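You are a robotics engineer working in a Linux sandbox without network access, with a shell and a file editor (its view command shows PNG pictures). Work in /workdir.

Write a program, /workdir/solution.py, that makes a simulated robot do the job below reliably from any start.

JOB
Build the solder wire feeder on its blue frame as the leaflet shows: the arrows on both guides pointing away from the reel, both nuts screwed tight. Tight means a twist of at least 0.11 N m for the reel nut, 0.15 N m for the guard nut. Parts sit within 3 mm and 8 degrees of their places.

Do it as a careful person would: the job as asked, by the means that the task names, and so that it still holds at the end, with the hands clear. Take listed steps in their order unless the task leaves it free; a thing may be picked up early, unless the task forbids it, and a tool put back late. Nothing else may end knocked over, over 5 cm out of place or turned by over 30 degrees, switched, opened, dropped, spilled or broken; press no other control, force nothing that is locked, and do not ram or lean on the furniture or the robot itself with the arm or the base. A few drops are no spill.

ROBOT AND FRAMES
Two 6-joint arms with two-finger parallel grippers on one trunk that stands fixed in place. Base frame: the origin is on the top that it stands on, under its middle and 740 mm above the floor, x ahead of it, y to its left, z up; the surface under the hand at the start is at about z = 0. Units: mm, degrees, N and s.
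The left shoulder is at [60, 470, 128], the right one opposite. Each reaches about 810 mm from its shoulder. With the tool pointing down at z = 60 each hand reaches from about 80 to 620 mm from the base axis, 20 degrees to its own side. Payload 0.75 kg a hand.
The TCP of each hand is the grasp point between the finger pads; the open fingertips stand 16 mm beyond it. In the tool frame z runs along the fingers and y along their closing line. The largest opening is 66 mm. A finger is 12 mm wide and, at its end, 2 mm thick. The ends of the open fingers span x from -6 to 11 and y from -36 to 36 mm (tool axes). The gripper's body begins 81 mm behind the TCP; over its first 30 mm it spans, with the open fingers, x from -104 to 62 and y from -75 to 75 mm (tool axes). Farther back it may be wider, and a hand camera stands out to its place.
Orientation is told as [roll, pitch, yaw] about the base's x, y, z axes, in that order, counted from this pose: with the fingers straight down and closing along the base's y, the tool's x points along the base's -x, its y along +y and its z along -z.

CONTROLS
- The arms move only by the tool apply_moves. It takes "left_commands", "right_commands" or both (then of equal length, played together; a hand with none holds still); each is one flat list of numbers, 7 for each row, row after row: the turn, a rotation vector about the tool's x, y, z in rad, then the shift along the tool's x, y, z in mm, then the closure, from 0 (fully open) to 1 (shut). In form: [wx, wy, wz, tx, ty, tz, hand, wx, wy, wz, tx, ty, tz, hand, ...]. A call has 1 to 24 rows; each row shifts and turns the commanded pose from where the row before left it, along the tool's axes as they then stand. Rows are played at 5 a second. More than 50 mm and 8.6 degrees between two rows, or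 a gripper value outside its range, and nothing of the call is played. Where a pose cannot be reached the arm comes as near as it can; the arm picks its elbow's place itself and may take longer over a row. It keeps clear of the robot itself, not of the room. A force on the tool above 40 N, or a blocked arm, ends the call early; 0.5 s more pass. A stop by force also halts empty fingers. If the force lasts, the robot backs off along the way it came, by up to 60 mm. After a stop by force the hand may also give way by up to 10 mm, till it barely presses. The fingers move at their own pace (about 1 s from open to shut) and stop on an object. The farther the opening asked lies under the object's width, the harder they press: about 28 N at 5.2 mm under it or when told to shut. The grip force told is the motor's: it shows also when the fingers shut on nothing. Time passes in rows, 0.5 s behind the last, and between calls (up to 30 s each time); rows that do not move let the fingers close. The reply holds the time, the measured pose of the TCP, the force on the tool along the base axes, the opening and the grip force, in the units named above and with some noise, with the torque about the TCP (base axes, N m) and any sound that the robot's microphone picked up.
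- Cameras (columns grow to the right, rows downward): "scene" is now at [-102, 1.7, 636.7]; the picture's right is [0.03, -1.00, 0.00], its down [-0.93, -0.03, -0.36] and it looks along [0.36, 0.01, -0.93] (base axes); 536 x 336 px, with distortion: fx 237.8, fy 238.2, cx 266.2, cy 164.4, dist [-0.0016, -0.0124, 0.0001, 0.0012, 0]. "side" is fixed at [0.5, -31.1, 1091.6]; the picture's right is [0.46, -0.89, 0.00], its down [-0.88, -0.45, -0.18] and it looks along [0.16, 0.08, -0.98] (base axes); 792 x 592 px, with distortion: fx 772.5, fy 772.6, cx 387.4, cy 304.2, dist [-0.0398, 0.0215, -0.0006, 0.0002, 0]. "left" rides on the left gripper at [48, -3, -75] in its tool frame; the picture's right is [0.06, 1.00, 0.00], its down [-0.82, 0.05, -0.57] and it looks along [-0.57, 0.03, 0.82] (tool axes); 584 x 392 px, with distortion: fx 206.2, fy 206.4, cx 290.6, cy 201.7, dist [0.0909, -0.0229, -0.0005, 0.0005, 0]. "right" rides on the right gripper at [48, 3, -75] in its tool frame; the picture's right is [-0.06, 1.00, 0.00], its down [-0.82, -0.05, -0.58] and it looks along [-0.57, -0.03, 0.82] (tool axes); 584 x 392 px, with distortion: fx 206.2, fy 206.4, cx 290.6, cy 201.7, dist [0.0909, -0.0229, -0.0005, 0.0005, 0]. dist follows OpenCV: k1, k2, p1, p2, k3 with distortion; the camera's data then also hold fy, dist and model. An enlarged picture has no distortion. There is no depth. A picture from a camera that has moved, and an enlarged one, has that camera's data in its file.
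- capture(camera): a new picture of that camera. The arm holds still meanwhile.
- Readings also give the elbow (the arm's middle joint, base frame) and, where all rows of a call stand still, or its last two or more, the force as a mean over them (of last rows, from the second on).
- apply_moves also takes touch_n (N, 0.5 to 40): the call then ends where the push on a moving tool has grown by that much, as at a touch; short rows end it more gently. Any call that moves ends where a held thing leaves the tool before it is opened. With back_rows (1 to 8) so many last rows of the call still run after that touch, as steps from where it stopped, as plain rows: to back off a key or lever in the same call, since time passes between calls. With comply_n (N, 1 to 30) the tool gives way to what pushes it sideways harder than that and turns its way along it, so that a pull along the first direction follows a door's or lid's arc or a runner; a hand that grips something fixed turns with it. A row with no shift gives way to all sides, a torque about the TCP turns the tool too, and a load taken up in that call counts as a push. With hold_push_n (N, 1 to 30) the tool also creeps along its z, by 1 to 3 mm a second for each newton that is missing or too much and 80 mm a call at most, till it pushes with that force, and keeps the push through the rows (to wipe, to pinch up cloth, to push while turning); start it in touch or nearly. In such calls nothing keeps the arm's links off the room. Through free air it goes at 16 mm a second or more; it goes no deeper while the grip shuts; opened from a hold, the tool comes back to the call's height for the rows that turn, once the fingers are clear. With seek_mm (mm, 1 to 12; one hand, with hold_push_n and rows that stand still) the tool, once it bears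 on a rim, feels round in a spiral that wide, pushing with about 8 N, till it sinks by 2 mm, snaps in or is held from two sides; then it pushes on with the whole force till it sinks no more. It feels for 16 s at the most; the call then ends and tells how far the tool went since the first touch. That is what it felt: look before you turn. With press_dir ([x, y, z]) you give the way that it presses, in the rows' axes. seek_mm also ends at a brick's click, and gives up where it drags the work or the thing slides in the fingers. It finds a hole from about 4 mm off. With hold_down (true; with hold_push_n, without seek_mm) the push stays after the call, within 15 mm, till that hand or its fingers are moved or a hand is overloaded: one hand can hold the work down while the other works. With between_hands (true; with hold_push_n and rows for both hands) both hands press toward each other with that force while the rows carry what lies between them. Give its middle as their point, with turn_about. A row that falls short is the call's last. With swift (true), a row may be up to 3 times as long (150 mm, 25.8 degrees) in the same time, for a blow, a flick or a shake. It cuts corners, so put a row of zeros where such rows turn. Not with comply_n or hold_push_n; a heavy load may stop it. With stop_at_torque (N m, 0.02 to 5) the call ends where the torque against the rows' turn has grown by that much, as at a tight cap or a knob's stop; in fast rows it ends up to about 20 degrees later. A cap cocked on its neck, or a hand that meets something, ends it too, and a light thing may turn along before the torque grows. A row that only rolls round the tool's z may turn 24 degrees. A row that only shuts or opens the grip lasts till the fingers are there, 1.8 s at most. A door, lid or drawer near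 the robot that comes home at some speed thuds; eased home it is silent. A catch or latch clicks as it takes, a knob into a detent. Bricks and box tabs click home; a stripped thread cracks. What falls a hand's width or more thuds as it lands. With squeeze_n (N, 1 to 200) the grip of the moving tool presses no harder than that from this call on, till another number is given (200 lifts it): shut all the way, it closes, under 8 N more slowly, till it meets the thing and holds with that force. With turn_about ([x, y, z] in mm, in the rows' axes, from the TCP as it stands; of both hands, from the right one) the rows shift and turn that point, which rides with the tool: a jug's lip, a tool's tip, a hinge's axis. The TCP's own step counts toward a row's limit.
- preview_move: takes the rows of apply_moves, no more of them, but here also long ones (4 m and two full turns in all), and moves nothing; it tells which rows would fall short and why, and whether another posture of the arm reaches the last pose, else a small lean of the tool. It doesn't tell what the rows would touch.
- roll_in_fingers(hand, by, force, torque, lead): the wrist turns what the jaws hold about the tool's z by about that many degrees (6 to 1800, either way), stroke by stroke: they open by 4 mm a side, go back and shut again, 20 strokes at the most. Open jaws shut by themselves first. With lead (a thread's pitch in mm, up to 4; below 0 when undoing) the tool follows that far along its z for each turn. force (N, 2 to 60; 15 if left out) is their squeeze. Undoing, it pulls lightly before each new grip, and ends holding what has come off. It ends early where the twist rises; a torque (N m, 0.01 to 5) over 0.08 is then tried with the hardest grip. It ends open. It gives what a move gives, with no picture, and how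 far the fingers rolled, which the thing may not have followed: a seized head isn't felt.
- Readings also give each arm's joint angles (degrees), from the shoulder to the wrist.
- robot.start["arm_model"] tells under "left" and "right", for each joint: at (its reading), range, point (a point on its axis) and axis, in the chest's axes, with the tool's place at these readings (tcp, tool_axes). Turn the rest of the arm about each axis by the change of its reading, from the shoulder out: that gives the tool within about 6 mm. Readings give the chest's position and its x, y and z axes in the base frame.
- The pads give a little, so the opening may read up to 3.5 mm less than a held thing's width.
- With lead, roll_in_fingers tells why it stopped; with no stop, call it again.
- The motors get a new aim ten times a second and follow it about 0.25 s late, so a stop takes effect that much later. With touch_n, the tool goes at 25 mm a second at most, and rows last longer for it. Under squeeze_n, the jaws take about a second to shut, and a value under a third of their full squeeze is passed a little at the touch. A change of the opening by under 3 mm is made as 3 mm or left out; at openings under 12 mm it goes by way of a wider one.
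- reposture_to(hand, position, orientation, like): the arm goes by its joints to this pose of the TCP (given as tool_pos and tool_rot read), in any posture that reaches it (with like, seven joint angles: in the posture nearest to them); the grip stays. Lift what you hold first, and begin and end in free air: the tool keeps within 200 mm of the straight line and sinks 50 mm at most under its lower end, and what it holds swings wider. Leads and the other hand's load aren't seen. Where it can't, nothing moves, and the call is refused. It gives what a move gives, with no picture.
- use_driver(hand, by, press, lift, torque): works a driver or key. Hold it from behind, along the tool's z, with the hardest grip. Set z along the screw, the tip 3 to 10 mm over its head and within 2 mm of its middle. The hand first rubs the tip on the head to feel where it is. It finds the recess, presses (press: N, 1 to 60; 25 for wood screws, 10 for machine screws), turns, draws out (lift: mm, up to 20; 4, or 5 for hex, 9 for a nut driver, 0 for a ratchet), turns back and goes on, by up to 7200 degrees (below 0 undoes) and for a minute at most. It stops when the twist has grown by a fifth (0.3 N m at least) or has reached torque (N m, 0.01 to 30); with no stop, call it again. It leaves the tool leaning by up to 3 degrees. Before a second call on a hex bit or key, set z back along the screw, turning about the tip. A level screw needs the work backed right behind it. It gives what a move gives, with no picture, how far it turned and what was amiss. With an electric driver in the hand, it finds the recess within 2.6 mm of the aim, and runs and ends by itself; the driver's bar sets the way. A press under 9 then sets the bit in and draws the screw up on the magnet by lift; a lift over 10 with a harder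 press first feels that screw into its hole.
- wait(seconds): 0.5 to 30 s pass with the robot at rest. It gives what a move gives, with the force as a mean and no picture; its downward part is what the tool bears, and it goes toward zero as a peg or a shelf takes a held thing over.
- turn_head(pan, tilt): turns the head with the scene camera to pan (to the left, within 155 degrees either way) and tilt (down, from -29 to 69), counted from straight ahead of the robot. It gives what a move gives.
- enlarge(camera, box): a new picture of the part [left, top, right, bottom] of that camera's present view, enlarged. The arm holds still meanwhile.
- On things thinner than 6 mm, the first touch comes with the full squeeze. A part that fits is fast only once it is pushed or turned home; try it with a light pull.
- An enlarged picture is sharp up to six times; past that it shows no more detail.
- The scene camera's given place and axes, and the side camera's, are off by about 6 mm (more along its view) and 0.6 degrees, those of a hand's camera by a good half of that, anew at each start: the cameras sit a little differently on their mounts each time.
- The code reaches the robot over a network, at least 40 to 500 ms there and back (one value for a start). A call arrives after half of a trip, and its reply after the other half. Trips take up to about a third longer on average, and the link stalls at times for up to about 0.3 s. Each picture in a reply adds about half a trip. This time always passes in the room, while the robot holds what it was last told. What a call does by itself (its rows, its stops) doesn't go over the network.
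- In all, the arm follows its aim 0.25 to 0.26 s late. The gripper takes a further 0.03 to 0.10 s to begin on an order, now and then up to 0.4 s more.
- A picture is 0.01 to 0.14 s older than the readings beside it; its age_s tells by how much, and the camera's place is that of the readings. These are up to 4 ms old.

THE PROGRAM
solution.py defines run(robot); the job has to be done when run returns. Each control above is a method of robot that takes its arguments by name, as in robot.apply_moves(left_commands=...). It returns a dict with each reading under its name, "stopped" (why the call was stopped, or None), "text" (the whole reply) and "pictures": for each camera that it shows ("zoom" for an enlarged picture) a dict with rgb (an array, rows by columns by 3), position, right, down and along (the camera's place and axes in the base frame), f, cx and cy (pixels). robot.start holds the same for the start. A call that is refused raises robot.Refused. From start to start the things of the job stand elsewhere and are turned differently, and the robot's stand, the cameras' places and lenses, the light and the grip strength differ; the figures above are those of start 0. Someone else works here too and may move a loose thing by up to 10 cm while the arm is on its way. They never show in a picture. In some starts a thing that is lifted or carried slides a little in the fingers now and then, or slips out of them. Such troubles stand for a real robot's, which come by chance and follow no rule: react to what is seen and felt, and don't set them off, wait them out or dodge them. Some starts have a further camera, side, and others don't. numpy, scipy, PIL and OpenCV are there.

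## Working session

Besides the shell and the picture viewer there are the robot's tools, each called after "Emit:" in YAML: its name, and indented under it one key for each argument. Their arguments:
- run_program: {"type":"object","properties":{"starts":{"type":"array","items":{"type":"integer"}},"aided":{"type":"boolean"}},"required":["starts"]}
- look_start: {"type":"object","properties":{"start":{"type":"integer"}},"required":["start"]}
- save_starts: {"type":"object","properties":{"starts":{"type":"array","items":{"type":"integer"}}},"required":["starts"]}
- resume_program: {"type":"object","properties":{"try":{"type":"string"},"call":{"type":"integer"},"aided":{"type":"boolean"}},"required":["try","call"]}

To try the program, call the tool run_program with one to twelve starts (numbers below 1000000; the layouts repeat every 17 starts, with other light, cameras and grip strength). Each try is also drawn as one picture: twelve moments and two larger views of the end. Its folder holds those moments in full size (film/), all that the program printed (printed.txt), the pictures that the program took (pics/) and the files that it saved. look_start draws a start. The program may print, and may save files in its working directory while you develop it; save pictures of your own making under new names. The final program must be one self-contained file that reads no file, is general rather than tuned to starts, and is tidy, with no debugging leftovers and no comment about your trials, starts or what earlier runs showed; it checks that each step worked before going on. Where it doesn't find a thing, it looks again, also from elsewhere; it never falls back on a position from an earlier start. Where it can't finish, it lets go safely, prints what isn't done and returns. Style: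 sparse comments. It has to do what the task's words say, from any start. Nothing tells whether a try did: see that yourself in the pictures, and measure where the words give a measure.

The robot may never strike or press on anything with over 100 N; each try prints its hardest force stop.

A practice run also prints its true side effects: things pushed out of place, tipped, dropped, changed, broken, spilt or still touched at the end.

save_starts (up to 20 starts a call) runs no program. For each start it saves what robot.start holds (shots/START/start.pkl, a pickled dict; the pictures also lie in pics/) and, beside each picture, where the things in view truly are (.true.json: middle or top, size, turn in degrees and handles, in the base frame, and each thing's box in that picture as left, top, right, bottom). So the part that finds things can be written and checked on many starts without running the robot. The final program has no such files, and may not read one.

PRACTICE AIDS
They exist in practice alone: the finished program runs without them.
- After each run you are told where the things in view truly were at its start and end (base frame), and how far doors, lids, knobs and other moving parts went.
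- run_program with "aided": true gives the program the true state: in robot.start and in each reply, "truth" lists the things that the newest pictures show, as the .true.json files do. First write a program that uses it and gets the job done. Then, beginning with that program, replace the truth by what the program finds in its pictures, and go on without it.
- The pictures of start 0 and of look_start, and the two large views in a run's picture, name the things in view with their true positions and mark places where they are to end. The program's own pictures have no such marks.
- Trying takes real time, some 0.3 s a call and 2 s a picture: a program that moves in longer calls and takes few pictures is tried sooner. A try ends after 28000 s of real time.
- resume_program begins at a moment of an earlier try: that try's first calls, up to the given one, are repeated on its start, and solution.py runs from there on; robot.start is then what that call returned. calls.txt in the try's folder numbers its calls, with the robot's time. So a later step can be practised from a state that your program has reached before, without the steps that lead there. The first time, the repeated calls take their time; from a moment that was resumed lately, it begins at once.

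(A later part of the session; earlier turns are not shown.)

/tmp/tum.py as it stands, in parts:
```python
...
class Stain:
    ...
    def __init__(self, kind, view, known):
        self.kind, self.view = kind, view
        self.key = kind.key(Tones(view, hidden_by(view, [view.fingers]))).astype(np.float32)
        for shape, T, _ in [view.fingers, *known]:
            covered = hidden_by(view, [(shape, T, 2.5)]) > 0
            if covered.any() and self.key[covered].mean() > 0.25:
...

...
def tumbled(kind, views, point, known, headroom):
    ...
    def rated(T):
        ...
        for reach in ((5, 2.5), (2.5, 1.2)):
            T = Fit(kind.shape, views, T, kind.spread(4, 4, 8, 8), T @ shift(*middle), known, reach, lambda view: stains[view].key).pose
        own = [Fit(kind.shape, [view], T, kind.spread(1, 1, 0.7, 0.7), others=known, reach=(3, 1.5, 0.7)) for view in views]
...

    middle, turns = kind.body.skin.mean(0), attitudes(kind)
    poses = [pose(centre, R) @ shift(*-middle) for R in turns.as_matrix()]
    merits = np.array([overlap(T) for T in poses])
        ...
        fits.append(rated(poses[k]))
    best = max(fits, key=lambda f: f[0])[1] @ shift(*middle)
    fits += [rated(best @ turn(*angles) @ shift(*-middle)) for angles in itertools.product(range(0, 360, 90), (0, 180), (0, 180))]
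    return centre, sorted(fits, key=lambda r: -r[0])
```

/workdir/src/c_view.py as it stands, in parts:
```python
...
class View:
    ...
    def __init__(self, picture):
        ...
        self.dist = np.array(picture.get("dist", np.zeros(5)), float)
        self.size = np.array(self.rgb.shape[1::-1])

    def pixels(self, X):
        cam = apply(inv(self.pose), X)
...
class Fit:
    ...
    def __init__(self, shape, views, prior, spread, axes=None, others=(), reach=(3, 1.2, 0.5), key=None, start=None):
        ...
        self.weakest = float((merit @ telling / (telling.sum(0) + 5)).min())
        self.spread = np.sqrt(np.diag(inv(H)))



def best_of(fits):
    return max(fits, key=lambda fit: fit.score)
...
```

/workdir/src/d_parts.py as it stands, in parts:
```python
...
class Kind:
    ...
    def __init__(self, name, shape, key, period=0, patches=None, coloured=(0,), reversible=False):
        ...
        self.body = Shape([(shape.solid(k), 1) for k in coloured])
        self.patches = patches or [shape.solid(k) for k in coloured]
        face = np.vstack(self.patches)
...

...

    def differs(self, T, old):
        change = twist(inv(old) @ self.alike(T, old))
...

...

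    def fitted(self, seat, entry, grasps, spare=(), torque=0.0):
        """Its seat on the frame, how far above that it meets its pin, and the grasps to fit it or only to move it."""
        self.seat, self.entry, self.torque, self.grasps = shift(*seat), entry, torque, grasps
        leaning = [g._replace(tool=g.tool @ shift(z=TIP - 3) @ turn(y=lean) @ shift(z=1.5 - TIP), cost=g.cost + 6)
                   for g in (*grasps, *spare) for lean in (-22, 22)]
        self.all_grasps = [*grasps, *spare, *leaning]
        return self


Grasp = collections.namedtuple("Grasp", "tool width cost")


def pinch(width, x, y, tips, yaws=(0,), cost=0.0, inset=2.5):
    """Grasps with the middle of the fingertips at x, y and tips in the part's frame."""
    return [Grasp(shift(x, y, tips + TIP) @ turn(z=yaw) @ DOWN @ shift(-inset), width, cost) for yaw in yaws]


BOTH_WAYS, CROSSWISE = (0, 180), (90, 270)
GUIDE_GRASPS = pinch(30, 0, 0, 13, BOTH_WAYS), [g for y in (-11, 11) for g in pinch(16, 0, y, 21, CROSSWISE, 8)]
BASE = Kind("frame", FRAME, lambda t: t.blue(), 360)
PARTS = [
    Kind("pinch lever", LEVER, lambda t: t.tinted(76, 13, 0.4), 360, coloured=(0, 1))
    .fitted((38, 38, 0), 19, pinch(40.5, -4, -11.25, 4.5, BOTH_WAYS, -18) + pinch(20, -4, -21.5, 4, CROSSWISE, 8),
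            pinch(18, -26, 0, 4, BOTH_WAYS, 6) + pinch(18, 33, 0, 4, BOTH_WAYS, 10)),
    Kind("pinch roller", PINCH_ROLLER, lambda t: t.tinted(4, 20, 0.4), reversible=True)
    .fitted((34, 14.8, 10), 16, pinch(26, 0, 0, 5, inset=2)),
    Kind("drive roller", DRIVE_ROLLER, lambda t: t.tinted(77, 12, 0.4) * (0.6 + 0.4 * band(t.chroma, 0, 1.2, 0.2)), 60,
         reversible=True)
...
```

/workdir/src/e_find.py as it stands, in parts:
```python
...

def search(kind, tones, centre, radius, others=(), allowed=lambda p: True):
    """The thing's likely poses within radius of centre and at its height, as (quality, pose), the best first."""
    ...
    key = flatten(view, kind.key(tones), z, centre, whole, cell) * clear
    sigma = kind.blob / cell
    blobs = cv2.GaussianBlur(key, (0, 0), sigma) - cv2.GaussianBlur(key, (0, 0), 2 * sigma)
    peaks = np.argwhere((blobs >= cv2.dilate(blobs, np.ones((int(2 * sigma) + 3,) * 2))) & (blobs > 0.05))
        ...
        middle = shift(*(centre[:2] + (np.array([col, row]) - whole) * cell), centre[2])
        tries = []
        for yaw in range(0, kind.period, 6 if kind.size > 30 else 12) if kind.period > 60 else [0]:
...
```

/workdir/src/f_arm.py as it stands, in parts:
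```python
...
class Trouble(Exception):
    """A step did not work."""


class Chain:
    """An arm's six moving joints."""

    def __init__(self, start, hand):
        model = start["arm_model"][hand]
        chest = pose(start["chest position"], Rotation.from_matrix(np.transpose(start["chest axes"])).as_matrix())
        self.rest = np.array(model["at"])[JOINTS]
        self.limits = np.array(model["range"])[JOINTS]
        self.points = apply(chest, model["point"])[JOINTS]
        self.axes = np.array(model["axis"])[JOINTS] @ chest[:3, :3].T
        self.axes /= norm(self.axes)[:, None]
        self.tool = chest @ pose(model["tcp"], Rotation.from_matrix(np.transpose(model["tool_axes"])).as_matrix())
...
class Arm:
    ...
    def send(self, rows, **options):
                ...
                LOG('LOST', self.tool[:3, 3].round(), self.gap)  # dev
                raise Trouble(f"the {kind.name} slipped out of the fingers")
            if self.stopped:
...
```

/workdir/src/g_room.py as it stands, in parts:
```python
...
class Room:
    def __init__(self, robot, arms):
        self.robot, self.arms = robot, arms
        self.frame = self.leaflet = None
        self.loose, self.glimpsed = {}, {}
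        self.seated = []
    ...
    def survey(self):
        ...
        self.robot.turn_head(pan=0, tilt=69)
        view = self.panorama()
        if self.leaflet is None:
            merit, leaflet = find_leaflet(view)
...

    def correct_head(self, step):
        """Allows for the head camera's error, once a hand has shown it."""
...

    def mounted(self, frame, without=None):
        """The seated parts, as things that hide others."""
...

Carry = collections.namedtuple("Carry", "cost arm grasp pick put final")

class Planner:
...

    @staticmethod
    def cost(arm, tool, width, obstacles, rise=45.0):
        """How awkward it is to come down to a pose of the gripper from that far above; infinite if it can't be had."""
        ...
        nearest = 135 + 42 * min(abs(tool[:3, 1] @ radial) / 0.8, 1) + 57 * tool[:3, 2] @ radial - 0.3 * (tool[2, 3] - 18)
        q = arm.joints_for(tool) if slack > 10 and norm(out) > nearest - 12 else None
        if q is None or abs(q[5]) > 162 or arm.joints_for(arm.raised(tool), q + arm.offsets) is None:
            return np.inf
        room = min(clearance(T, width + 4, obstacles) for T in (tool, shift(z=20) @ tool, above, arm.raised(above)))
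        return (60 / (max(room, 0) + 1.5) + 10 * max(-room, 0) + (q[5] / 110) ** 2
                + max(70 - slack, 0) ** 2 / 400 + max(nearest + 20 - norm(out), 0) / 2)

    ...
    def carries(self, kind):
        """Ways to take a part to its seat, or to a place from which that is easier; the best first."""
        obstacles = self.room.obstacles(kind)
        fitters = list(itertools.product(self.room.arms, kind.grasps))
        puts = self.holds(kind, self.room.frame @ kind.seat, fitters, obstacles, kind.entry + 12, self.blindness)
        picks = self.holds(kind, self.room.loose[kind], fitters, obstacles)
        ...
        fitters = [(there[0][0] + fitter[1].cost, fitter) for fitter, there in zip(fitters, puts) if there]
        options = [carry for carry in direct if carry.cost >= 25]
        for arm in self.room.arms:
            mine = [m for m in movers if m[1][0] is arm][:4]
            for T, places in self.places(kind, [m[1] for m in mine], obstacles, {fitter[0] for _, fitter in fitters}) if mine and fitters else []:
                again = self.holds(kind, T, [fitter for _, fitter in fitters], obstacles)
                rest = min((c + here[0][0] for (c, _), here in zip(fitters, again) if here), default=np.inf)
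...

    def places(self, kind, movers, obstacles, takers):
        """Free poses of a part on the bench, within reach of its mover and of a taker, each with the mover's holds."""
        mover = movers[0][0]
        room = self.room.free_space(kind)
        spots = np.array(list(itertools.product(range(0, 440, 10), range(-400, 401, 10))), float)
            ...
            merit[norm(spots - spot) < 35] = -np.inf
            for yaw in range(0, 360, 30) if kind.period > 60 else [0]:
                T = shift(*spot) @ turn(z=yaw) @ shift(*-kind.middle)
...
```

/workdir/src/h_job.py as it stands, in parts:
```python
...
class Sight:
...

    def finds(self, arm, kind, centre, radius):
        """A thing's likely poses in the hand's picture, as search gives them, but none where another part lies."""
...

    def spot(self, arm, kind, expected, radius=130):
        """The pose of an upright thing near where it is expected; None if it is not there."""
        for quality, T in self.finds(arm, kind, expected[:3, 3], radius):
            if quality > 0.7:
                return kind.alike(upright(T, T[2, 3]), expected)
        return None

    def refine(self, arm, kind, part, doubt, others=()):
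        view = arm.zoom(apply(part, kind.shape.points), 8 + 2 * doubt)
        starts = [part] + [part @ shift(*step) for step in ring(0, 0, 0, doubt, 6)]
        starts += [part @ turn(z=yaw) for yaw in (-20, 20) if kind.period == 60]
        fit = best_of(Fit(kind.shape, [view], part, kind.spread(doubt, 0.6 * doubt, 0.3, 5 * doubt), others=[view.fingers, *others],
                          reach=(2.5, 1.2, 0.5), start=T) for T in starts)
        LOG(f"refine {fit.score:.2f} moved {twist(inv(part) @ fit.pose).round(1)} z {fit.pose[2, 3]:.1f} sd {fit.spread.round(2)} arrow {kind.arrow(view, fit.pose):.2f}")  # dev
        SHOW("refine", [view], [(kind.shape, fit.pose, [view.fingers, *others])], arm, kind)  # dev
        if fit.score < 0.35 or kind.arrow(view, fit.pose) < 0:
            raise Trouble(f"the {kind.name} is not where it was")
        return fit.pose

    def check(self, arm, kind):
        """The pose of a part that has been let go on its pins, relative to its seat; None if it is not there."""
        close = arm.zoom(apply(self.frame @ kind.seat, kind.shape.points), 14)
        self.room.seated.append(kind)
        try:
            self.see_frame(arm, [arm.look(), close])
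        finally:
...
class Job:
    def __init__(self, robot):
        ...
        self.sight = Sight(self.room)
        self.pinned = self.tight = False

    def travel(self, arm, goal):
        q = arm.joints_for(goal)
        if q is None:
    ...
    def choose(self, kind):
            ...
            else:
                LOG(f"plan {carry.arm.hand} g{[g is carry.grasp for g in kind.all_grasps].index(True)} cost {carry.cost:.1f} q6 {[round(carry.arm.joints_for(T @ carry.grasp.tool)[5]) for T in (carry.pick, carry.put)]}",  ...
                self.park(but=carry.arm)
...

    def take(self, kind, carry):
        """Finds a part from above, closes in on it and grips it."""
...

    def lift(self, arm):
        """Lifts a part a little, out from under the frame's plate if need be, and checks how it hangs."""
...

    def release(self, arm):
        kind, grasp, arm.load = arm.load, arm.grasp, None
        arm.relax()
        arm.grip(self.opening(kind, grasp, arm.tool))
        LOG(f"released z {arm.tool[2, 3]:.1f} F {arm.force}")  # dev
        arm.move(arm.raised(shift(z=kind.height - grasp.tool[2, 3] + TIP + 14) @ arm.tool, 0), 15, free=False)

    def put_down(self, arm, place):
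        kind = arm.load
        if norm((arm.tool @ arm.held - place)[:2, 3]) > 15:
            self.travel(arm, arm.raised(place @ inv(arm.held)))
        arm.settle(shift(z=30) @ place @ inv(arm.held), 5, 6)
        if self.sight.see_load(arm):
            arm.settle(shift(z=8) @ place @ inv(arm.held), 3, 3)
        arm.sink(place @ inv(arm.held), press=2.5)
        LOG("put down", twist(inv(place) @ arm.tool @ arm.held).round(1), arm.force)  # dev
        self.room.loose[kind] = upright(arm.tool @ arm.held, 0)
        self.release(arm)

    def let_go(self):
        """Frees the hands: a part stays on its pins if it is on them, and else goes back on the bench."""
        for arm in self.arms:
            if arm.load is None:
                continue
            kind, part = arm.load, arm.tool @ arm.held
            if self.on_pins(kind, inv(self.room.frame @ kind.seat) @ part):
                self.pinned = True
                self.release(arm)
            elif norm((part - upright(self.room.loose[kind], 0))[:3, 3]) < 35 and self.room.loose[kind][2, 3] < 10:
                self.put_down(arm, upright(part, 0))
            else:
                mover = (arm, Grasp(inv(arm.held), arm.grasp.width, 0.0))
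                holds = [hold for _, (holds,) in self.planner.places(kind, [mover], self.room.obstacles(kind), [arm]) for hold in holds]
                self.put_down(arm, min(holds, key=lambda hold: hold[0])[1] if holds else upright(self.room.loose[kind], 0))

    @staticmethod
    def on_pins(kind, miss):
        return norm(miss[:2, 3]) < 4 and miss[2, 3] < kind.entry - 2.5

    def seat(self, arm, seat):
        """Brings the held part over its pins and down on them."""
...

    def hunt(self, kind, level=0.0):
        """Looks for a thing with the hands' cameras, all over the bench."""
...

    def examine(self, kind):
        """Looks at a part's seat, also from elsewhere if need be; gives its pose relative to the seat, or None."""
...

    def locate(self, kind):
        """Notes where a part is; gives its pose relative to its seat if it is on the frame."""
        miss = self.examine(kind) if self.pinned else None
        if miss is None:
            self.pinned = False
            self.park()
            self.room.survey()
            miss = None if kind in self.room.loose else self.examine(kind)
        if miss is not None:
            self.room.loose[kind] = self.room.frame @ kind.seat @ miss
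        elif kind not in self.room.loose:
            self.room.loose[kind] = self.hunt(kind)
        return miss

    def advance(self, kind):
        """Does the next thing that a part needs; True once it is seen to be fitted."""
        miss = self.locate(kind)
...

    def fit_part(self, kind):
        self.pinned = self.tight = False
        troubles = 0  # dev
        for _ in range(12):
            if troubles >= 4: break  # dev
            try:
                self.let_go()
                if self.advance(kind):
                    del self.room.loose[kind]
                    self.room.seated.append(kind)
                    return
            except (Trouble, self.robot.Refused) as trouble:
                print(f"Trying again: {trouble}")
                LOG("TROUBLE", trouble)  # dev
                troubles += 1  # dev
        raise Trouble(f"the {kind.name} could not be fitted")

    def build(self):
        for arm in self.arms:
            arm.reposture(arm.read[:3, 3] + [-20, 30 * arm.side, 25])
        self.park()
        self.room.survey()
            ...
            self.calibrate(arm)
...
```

```bash
cd /workdir; rm -rf src_bak4; cp -r src src_bak4; cat > /tmp/e5.py <<'EOF'
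import sys; sys.path.insert(0,'/workdir/tools')
from ed import *
# ---- finding
sub('e_find.py','''def search(kind, tones, centre, radius''','''def blobs(key, sigma):
    """The strength, row and column of each patch of about that size in a map, the strongest first."""
    response = cv2.GaussianBlur(key, (0, 0), sigma) - cv2.GaussianBlur(key, (0, 0), 2 * sigma)
    peaks = np.argwhere((response >= cv2.dilate(response, np.ones((int(2 * sigma) + 3,) * 2))) & (response > 0.05))
    return sorted(((response[row, col], row, col) for row, col in peaks), reverse=True)


def search(kind, tones, centre, radius''')
between('e_find.py','    sigma = kind.blob / cell\n','        tries = []','''    peaks = [(row, col, centre[:2] + (np.array([col, row]) - whole) * cell) for _, row, col in blobs(key, kind.blob / cell)]
    matches = []
    for row, col, p in [peak for peak in peaks if norm(peak[2] - centre[:2]) < radius and allowed(peak[2])][:16]:
        window = np.s_[row - half - play:row + half + play + 1, col - half - play:col + half + play + 1]
        middle = shift(*p, centre[2])
''')
t=open('/tmp/tum.py').read().replace('    return centre, sorted(fits, key=lambda r: -r[0])\n','    return max(fits, key=lambda f: f[0])\n')
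open('/workdir/src/e_find.py','a').write('\n\n# ---------------------------------------------------------------- parts that have tumbled\n\n'+t)
sub('e_find.py','''        self.key = kind.key(Tones(view, hidden_by(view, [view.fingers]))).astype(np.float32)
        for shape, T, _ in [view.fingers, *known]:
''','''        tones = Tones(view, view.fingers and hidden_by(view, [view.fingers]))
        self.key = (kind.key(tones) * tones.clear).astype(np.float32)
        for shape, T, _ in known:
''')
sub('c_view.py','''        self.size = np.array(self.rgb.shape[1::-1])
''','''        self.size = np.array(self.rgb.shape[1::-1])
        self.fingers = self.tool = self.joints = None
''')
sub('c_view.py','''np.diag(inv(H)))



''','''np.diag(inv(H)))


''')
# ---- kinds
between('d_parts.py','    def fitted(','Grasp = coll','''    def fitted(self, seat, entry, grasps, spare=(), torque=0.0):
        """Its seat on the frame, how far above that it meets its pin, and the grasps to fit it or only to move it."""
        self.seat, self.entry, self.torque, self.grasps = shift(*seat), entry, torque, grasps
        self.pinches = [*grasps, *spare]
        self.all_grasps = [g for g in self.pinches + self.leaning((-22, 22), 1.5, 6) if self.graspable(g)]
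        return self

    def leaning(self, angles, depth, cost):
        """The grasps swung about their closing lines, with the fingertips that far beyond those."""
        return [g._replace(tool=g.tool @ shift(2.5, 0, TIP - 3) @ turn(y=angle) @ shift(-2.5, 0, depth - TIP), cost=g.cost + cost)
                for g in self.pinches for angle in angles]

    def graspable(self, grasp):
        return fingers(round(grasp.width + 2)).distance(apply(inv(grasp.tool), self.shape.skin)) > -0.5

    @functools.cached_property
    def side_grasps(self):
        angles = range(-180, 180, 10)
        return [g for g in self.leaning(angles, 4, 0) + self.leaning(angles, 1, 8) if self.graspable(g)]

    def depth(self, tool):
        """How far the fingertips reach past the part's near side, the tool being there in the part's frame."""
        X = apply(inv(tool), self.shape.skin)
        return TIP - X[np.abs(X[:, 0]) < 25, 2].min()


''')
sub('d_parts.py','''[g for y in (-11, 11) for g in pinch(16, 0, y, 21, CROSSWISE, 8)]''','''[g for y in (-11, 11) for z in (21, 3) for g in pinch(16, 0, y, z, CROSSWISE, 8)]''')
# ---- room
sub('g_room.py','''        self.frame = self.leaflet = None
''','''        self.frame = self.leaflet = self.overview = None
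''')
sub('g_room.py','''        view = self.panorama()
        if self.leaflet''','''        view = self.overview = self.panorama()
        if self.leaflet''')
sub('g_room.py','''    def correct_head(self, step):''','''    def glimpses(self, kind, view, last):
        """Points on the bench or the frame where a part's colour shows, the likeliest first."""
        centre, half, cell = np.array([250.0, 0]), 340, 2.0
        key = flatten(view, Stain(kind, view, self.known(kind)).key, 10, centre, half, cell)
        found = []
        for strength, row, col in blobs(key, kind.blob / cell):
            low = np.r_[centre + (np.array([col, row]) - half) * cell, 10]
            high = view.on_plane(view.pixels(low), PLATE_Z + 14)[0]
            point = high if self.headroom(high[None] - [0, 0, 22]) < 5 else low
            if self.on_bench(point[:2]) and self.vacant(kind, point):
                found.append((strength / (1 + norm(point[:2] - last) / 250), point))
        return [point for _, point in sorted(found, key=lambda f: -f[0])]

    def correct_head(self, step):''')
sub('g_room.py','''    def mounted(self, frame, without=None):''','''    def vacant(self, kind, point):
        """Whether no other part is known to be there."""
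        return all(norm(apply(T, other.centre) - point) > 14 for other, T in self.parts(kind))

    def known(self, without):
        """The frame's posts and the other parts, as things that hide a part."""
        return [(POSTS, self.frame, 1.0)] + [(kind.shape, T, 1.0) for kind, T in self.parts(without)]

    def mounted(self, frame, without=None):''')
sub('d_parts.py','''        self.patches = patches or''','''        self.centre = self.body.skin.mean(0)
        self.patches = patches or''')
s=open('/workdir/src/e_find.py').read()
s=s.replace("T @ shift(*middle), known","T @ shift(*kind.centre), known").replace("    middle, turns = kind.body.skin.mean(0), attitudes(kind)\n","    turns = attitudes(kind)\n").replace("shift(*-middle)","shift(*-kind.centre)").replace("[1] @ shift(*middle)","[1] @ shift(*kind.centre)")
open('/workdir/src/e_find.py','w').write(s)
# ---- planner
sub('g_room.py','''    @staticmethod
    def cost(arm, tool''','''    def cost(self, arm, tool''')
sub('g_room.py','''        q = arm.joints_for(tool) if slack > 10 and norm(out) > nearest - 12 else None
        if q is None or abs(q[5]) > 162 or arm''','''        q = arm.joints_for(tool) if slack > 10 and norm(out) > nearest - 12 and tilt_of(tool @ DOWN) < LEAN + 3 else None
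        if q is None or abs(q[5]) > 162 or abs(q[3]) > 75 or q[4] < 15 or arm''')
sub('g_room.py','''        return (60 / (max(room, 0) + 1.5) + 10 * max(-room, 0) + (q[5] / 110) ** 2
''','''        scrape = max(1.5 - self.room.headroom(apply(tool, fingers(round(width)).points)), 0)
        return (60 / (max(room, 0) + 1.5) + 10 * max(-room, 0) + 10 * scrape + (q[5] / 110) ** 2
''')
sub('g_room.py','''Carry = collections''','''LEAN = 40
Carry = collections''')
sub('g_room.py','''        obstacles = self.room.obstacles(kind)
        fitters = list(''','''        obstacles = self.room.obstacles(kind)
        options = self.rightings(kind, obstacles) if tilt_of(self.room.loose[kind]) > 10 else []
        fitters = list(''')
sub('g_room.py','''        options = [carry for carry in direct if carry.cost >= 25]''','''        options += [carry for carry in direct if carry.cost >= 25]''')
sub('g_room.py','''            for T, places in self.places(kind, [m[1] for m in mine], obstacles, {fitter[0] for _, fitter in fitters}) if mine and fitters else []:
''','''            for T in self.places(kind, arm, {fitter[0] for _, fitter in fitters}) if mine and fitters else []:
                places = self.holds(kind, T, [m[1] for m in mine], obstacles, 35)
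''')
between('g_room.py','    def places(self','        room = self.room.free_space','''    def rightings(self, kind, obstacles):
        """Ways to take a part that has tipped over, and to set it down as upright as may be."""
        picks = []
        for grasp in kind.side_grasps:
            poses = [self.room.loose[kind] @ t for t in kind.turns]
            slants = [abs((T @ grasp.tool)[2, 1]) for T in poses]
            picks += [(self.cost(arm, T @ grasp.tool, grasp.width, obstacles) + grasp.cost + 25 * slant, arm, grasp, T)
                      for T, slant in zip(poses, slants) if slant < 0.5 for arm in self.room.arms]
        picks = sorted((p for p in picks if p[0] < 130), key=lambda p: p[0] + tilt_of(self.lie(p[2])))
        return [Carry(a + b + 15, arm, grasp, pick, put, False)
                for a, arm, grasp, pick in picks[:8] for b, put in self.settings(kind, arm, grasp, obstacles)[:3]]

    @staticmethod
    def lie(grasp):
        """The most upright turn that the hand can give a part near the bench."""
        T = min((DOWN @ turn(y=lean) @ inv(grasp.tool) for lean in range(-LEAN, LEAN + 1, 4)), key=tilt_of)
        return pose(rot=T[:3, :3]) if tilt_of(T) > 5 else np.eye(4)

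    def settings(self, kind, arm, grasp, obstacles):
        """Poses in which a hand can set a part down on the bench, as (cost, pose), the best first."""
        rated = [(self.cost(arm, T @ grasp.tool, grasp.width, obstacles, 35) + tilt_of(T), T)
                 for T in self.places(kind, arm, [arm], self.lie(grasp))]
        return sorted((r for r in rated if r[0] < np.inf), key=lambda r: r[0])

    def places(self, kind, mover, takers, lie=None):
        """Free poses of a part on the bench, upright or turned as lie is, within reach of its mover and of a taker."""
''')
between('g_room.py','            for yaw in range(0, 360, 30) if kind.period',None,'''            for yaw in range(0, 360, 30) if kind.period > 60 or lie is not None else [0]:
                T = shift(*spot) @ turn(z=yaw) @ (np.eye(4) if lie is None else lie) @ shift(*-kind.middle)
                if room(apply(T, kind.shape.skin)).min() > 12:
                    yield kind.standing(T)
''')
sub('d_parts.py','''    def differs(self''','''    def standing(self, T):
        """The pose lowered or raised till the part just touches the bench."""
        return shift(z=-apply(T, self.shape.points)[:, 2].min()) @ T

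    def differs(self''')
# ---- arm
sub('f_arm.py','''    """A step did not work."""
''','''    """A step did not work."""


class Slip(Trouble):
    """A part fell from the fingers."""

    def __init__(self, kind, place):
        super().__init__(f"the {kind.name} slipped out of the fingers")
        self.place = place


class Missing(Trouble):
    """A thing is nowhere to be found."""
''')
sub('f_arm.py','''raise Trouble(f"the {kind.name} slipped out of the fingers")''','''raise Slip(kind, self.tool[:2, 3])''')
# ---- sight
between('h_job.py','    def finds(self','    def check(self','''    def spot(self, arm, kind, expected, radius=130):
        """The pose of an upright thing in the hand's picture, near where it is expected; None if it is not there."""
        view = arm.look()
        covers = [view.fingers] + ([] if self.room.frame is None else self.room.mounted(self.room.frame))
        finds = search(kind, Tones(view, hidden_by(view, covers)), expected[:3, 3], radius, covers)
        finds = [T for quality, T in finds if quality > 0.7 and self.room.vacant(kind, apply(upright(T, expected[2, 3]), kind.centre))]
        LOG("spot", [(T[:3, 3] - expected[:3, 3]).round() for T in finds[:1]])  # dev
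        SHOW("spot", [view], [(kind.shape, T, covers) for T in finds[:1]], arm, kind)  # dev
        return kind.alike(upright(finds[0], finds[0][2, 3]), expected) if finds else None

    def refine(self, arm, kind, part, doubt, tumbled=False):
        """The exact pose of a part under the hand."""
        view = arm.zoom(apply(part, kind.shape.points), 8 + 2 * doubt)
        others = [view.fingers] + (self.room.known(kind) if tumbled else [])
        spread = kind.spread(0.7 * doubt, 0.7 * doubt, 1.5, 2) if tumbled else kind.spread(doubt, 0.6 * doubt, 0.3, 5 * doubt)
        starts = [part] + [shift(*step) @ part for step in ring(0, 0, 0, doubt, 6)]
        starts += [part @ turn(z=yaw) for yaw in (-20, 20) if kind.period == 60]
        fit = best_of(Fit(kind.shape, [view], part, spread, others=others, reach=(2.5, 1.2, 0.5), start=T) for T in starts)
        LOG(f"refine {fit.score:.2f} moved {twist(inv(part) @ fit.pose).round(1)} z {fit.pose[2, 3]:.1f} sd {fit.spread.round(2)} arrow {kind.arrow(view, fit.pose):.2f}")  # dev
        SHOW("refine", [view], [(kind.shape, fit.pose, others)], arm, kind)  # dev
        if fit.score < (0.25 if tumbled else 0.35) or kind.arrow(view, fit.pose) < 0:
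            raise Trouble(f"the {kind.name} is not where it was")
        return fit.pose

''')
# ---- job
sub('h_job.py','''        self.pinned = self.tight = False

    def travel''','''        self.pinned = self.tight = False
        self.astray = None

    def travel''')
sub('h_job.py','''g{[g is carry.grasp for g in kind.all_grasps].index(True)} cost''','''w{carry.grasp.width} lean {tilt_of(carry.pick @ carry.grasp.tool @ DOWN):.0f}>{tilt_of(carry.put @ carry.grasp.tool @ DOWN):.0f} tilt {tilt_of(carry.pick):.0f}>{tilt_of(carry.put):.0f} cost''')
between('h_job.py','    def take(self','    def lift(self','''    def confirm(self, kind, carry):
        """The pose of a part on the bench as the hand above it sees it, if the plan still fits that."""
        part = self.sight.spot(carry.arm, kind, carry.pick)
        if part is None:
            self.room.forget(kind)
            raise Trouble(f"the {kind.name} is not where it was")
        self.room.loose[kind] = upright(part, 0)
        obstacles = self.room.obstacles(kind)
        before, now = (self.planner.cost(carry.arm, upright(T, 0) @ carry.grasp.tool, carry.grasp.width, obstacles) for T in (carry.pick, part))
        if norm(part[:2, 3] - carry.pick[:2, 3]) > 35 or now > before + 6:
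            raise Trouble(f"the {kind.name} lies otherwise than was thought")
        return part

    def take(self, kind, carry):
        """Finds a part from above, closes in on it and grips it."""
        arm, grasp, tumbled = carry.arm, carry.grasp, self.astray is not None
        arm.closure = 0.0
        self.travel(arm, arm.raised(carry.pick @ grasp.tool))
        part = carry.pick if tumbled or carry.pick[2, 3] > 10 else self.confirm(kind, carry)
        clear = grasp.tool @ shift(z=-kind.depth(grasp.tool))
        arm.settle(arm.raised(part @ clear @ shift(z=-35), 0), 4, 6)
        part = self.sight.refine(arm, kind, part, 4, tumbled)
        arm.closure = 1 - self.opening(kind, grasp, part @ grasp.tool) / OPEN
        arm.settle(part @ clear @ shift(z=-7), 1.5, 3)
        closer = self.sight.refine(arm, kind, part, 1.5, tumbled)
        if norm(closer[:2, 3] - part[:2, 3]) > 3 + 2 * tumbled:
            raise Trouble(f"the {kind.name} is being moved")
        arm.settle(closer @ grasp.tool @ shift(z=-4), 2, 2.5)
        self.centre(arm, closer @ grasp.tool, 1.0 if kind.torque else 1.5, 1.5)
        if arm.force[2] > 12:
            arm.move(shift(z=1.5) @ arm.tool, free=False)
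        self.shut(arm, kind, grasp, closer)
        self.astray = None

''')
between('h_job.py','    def release(self','    @staticmethod\n    def on_pins','''    def release(self, arm):
        kind, arm.load = arm.load, None
        arm.relax()
        arm.grip(self.opening(kind, arm.grasp, arm.tool))
        LOG(f"released z {arm.tool[2, 3]:.1f} F {arm.force}")  # dev
        arm.move(arm.raised(arm.tool @ shift(z=-kind.depth(arm.grasp.tool) - 14), 0), 15, free=False)

    def put_down(self, arm, place):
        """Sets the held part on the bench; it stays tilted if the hand would have to lean too far."""
        kind = arm.load

        def goal(height):
            tool = place @ inv(arm.held)
            tool = tool if tilt_of(tool @ DOWN) < LEAN - 8 else place @ arm.grasp.tool
            return shift(z=height) @ kind.standing(tool @ arm.held) @ inv(arm.held)

        if norm((arm.tool - goal(0))[:2, 3]) > 15 or norm(arm.miss(goal(0))[3:]) > 25:
            self.travel(arm, arm.raised(goal(0)))
        arm.settle(goal(30), 5, 6)
        if self.sight.see_load(arm):
            arm.settle(goal(8), 3, 3)
        arm.sink(goal(0), press=2.5)
        LOG("put down", twist(inv(place) @ arm.tool @ arm.held).round(1), arm.force)  # dev
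        part = arm.tool @ arm.held
        self.room.loose[kind] = upright(part, 0)
        if tilt_of(part) > 8 or not arm.sureness:
            self.astray = part[:2, 3]
        self.release(arm)

    def let_go(self):
        """Frees the hands: a part stays on its pins if it is on them, and else goes back on the bench."""
        for arm in self.arms:
            if arm.load is None:
                continue
            kind, part, picked = arm.load, arm.tool @ arm.held, self.room.loose[arm.load]
            arm.grasp = arm.grasp._replace(tool=inv(arm.held))
            if self.on_pins(kind, inv(self.room.frame @ kind.seat) @ part):
                self.pinned = True
                self.release(arm)
            elif norm((part - picked)[:3, 3]) < 35 and abs(picked[2, 3]) + tilt_of(picked) < 5:
                self.put_down(arm, upright(part, 0))
            else:
                places = self.planner.settings(kind, arm, arm.grasp, self.room.obstacles(kind))
                self.put_down(arm, places[0][1] if places else picked)

''')
between('h_job.py','    def hunt(self','    def examine(self','''    def looker(self, point):
        """The arm that is best placed to look at a point; the other gets out of its way."""
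        arm = min(self.arms, key=lambda arm: abs(norm(arm.shoulder[:2] - point[:2]) - 330))
        arm.closure = 0.0
        self.park(but=arm)
        return arm

    def lookouts(self, first):
        """Takes a hand over one spot of the bench after another."""
        spots = np.array([first, *itertools.product((110, 330), (-330, -110, 110, 330))], float)
        for spot in spots[np.argsort(norm(spots - first))]:
            arm = self.looker(spot)
            self.travel(arm, self.planner.vantage(arm, [*spot, 0], 210, 0))
            yield arm, spot

    def find_frame(self):
        for arm, spot in self.lookouts(np.array([250, 0])):
            T = self.sight.spot(arm, BASE, shift(*spot, PLATE_Z), 190)
            if T is not None and self.room.on_bench(T[:2, 3]):
                return upright(T, PLATE_Z)
        raise Missing("the frame is nowhere in sight")

    def study(self, kind, point):
        """Looks at a point from three sides; gives the part's pose if it lies there, whichever way up."""
        arm, views = self.looker(point), []
        for roll in (-110, 0, 110):
            self.travel(arm, self.planner.vantage(arm, point, 120, roll, slant=0.6))
            arm.play([arm.aim])
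            views.append(arm.zoom(ring(*point, kind.size), 40))
        quality, T = tumbled(kind, views, point, self.room.known(kind), self.room.headroom)
        LOG(f"study {point.round()} {quality:.2f} at {apply(T, kind.centre).round()} tilt {tilt_of(T):.0f}")  # dev
        SHOW("study", views, [(kind.shape, T, self.room.known(kind))], arm, kind)  # dev
        if quality < 0.62 or not self.room.vacant(kind, apply(T, kind.centre)):
            return None
        return T @ shift(z=kind.height) @ turn(x=180) if kind.reversible and tilt_of(T) > 90 else T

    def hunt(self, kind):
        """Finds a part that may lie anywhere, first with the head's camera and then with the hands'."""
        last = next((T[:2, 3] for other, T in self.room.absent[::-1] if other is kind), np.array([250.0, 0]))
        last, tried = last if self.astray is None else self.astray, []
        for view in itertools.chain([self.room.overview], (arm.look() for arm, _ in self.lookouts(last))):
            for point in self.room.glimpses(kind, view, last)[:3]:
                if all(norm(point - other) > 25 for other in tried):
                    T = self.study(kind, point)
                    if T is not None:
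                        standing = tilt_of(T) < 8 and T[2, 3] < 8
                        self.astray = None if standing else T[:2, 3]
                        return upright(T, 0) if standing else T
                    tried.append(point)
        raise Missing(f"the {kind.name} is nowhere in sight")

''')
between('h_job.py','    def locate(self','    def advance(self','''    def locate(self, kind):
        """Notes where a part is; gives its pose relative to its seat if it is on its pins."""
        miss = self.examine(kind) if self.pinned else None
        if miss is None:
            self.pinned = False
            self.park()
            self.room.survey()
            if self.astray is not None or kind not in self.room.loose:
                self.room.loose[kind] = self.hunt(kind)
                off = inv(self.room.frame @ kind.seat) @ self.room.loose[kind]
                miss = self.examine(kind) if norm(off[:2, 3]) < 12 and tilt_of(off) < 15 else None
        if miss is not None:
            self.room.loose[kind], self.astray = self.room.frame @ kind.seat @ miss, None
        return miss

''')
between('h_job.py','    def fit_part(self','    def build(self','''    def fit_part(self, kind):
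        self.pinned = self.tight = False
        troubles = 0
        for _ in range(20):
            try:
                self.let_go()
                if self.advance(kind):
                    del self.room.loose[kind]
                    self.room.seated.append(kind)
                    return
            except Missing:
                raise
            except (Trouble, self.robot.Refused) as trouble:
                print(f"Trying again: {trouble}")
                LOG("TROUBLE", trouble)  # dev
                troubles += 1
                if troubles == 8:
                    break
                if isinstance(trouble, Slip):
                    self.astray = trouble.place
                elif troubles > 1 and kind in self.room.loose:
                    self.astray = self.room.loose[kind][:2, 3]
        raise Trouble(f"the {kind.name} could not be fitted")

''')
sub('h_job.py','self.room.frame = self.hunt(BASE, PLATE_Z)','self.room.frame = self.find_frame()')
EOF
python3 /tmp/e5.py && python3 tools/build.py && grep -n "refine(" src/h_job.py && cat > /tmp/c8.py <<'EOF'
exec(open('/workdir/tools/dev.py').read())
for k in PARTS: print(k.name,len(k.pinches),len(k.all_grasps),len(k.side_grasps),[k.graspable(g) for g in k.pinches].count(False),[round(k.depth(g.tool),1) for g in k.grasps],[round(k.height-g.tool[2,3]+TIP,1) for g in k.grasps],k.centre.round(1))
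EOF
python3 /tmp/c8.py | sed 's/np.float64//g'
```

```text
1923 lines
93:    def refine(self, arm, kind, part, doubt, tumbled=False):
263:        part = self.sight.refine(arm, kind, part, 4, tumbled)
266:        closer = self.sight.refine(arm, kind, part, 1.5, tumbled)
403:        nut = self.sight.refine(arm, kind, kind.alike(nut, arm.tool @ DOWN), 1.5)
pinch lever 8 24 395 0 [(21.5), (21.5), (22.0), (22.0)] [(21.5), (21.5), (22.0), (22.0)] [-1.2 -6.7  5.5]
pinch roller 1 3 72 0 [(11.0)] [(11.0)] [0.3 0.  8. ]
drive roller 3 9 216 0 [(11.0), (11.0), (11.0)] [(11.0), (11.0), (11.0)] [-0.2  0.1  8. ]
inlet guide 10 22 523 4 [(15.0), (15.0)] [(15.0), (15.0)] [-0. -0. 14.]
outlet guide 10 22 506 4 [(15.0), (15.0)] [(15.0), (15.0)] [-0. -0. 14.]
roller guard 6 18 251 0 [(7.5), (7.5)] [(7.5), (7.5)] [ 0.  42.5  1.4]
guard nut 1 3 72 0 [(11.0)] [(11.0)] [-0.  -0.1 10.6]
cork brake disc 1 3 72 0 [(7.5)] [(7.5)] [-0.6 -0.4  6.2]
wire reel 1 3 72 0 [(14.0)] [(14.0)] [ 0.9  0.7 18. ]
reel nut 1 3 72 0 [(12.5)] [(12.5)] [-0.1  0.2 10.8]
```

```bash
cd /workdir; wc -l src/*.py; ls; ls runs 2>/dev/null | tail -5
```

```text
   65 src/a_geom.py
   99 src/b_shape.py
  162 src/c_view.py
  100 src/d_models.py
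  107 src/d_parts.py
  195 src/e_find.py
  264 src/f_arm.py
  309 src/g_room.py
  590 src/h_job.py
 1891 total
exp
pics
runs
shots
solution.py
src
src_bak1
src_bak2
src_bak3
src_bak4
start0
tools
028_start4
028_start5
028_start6
028_start7
028_start8
```

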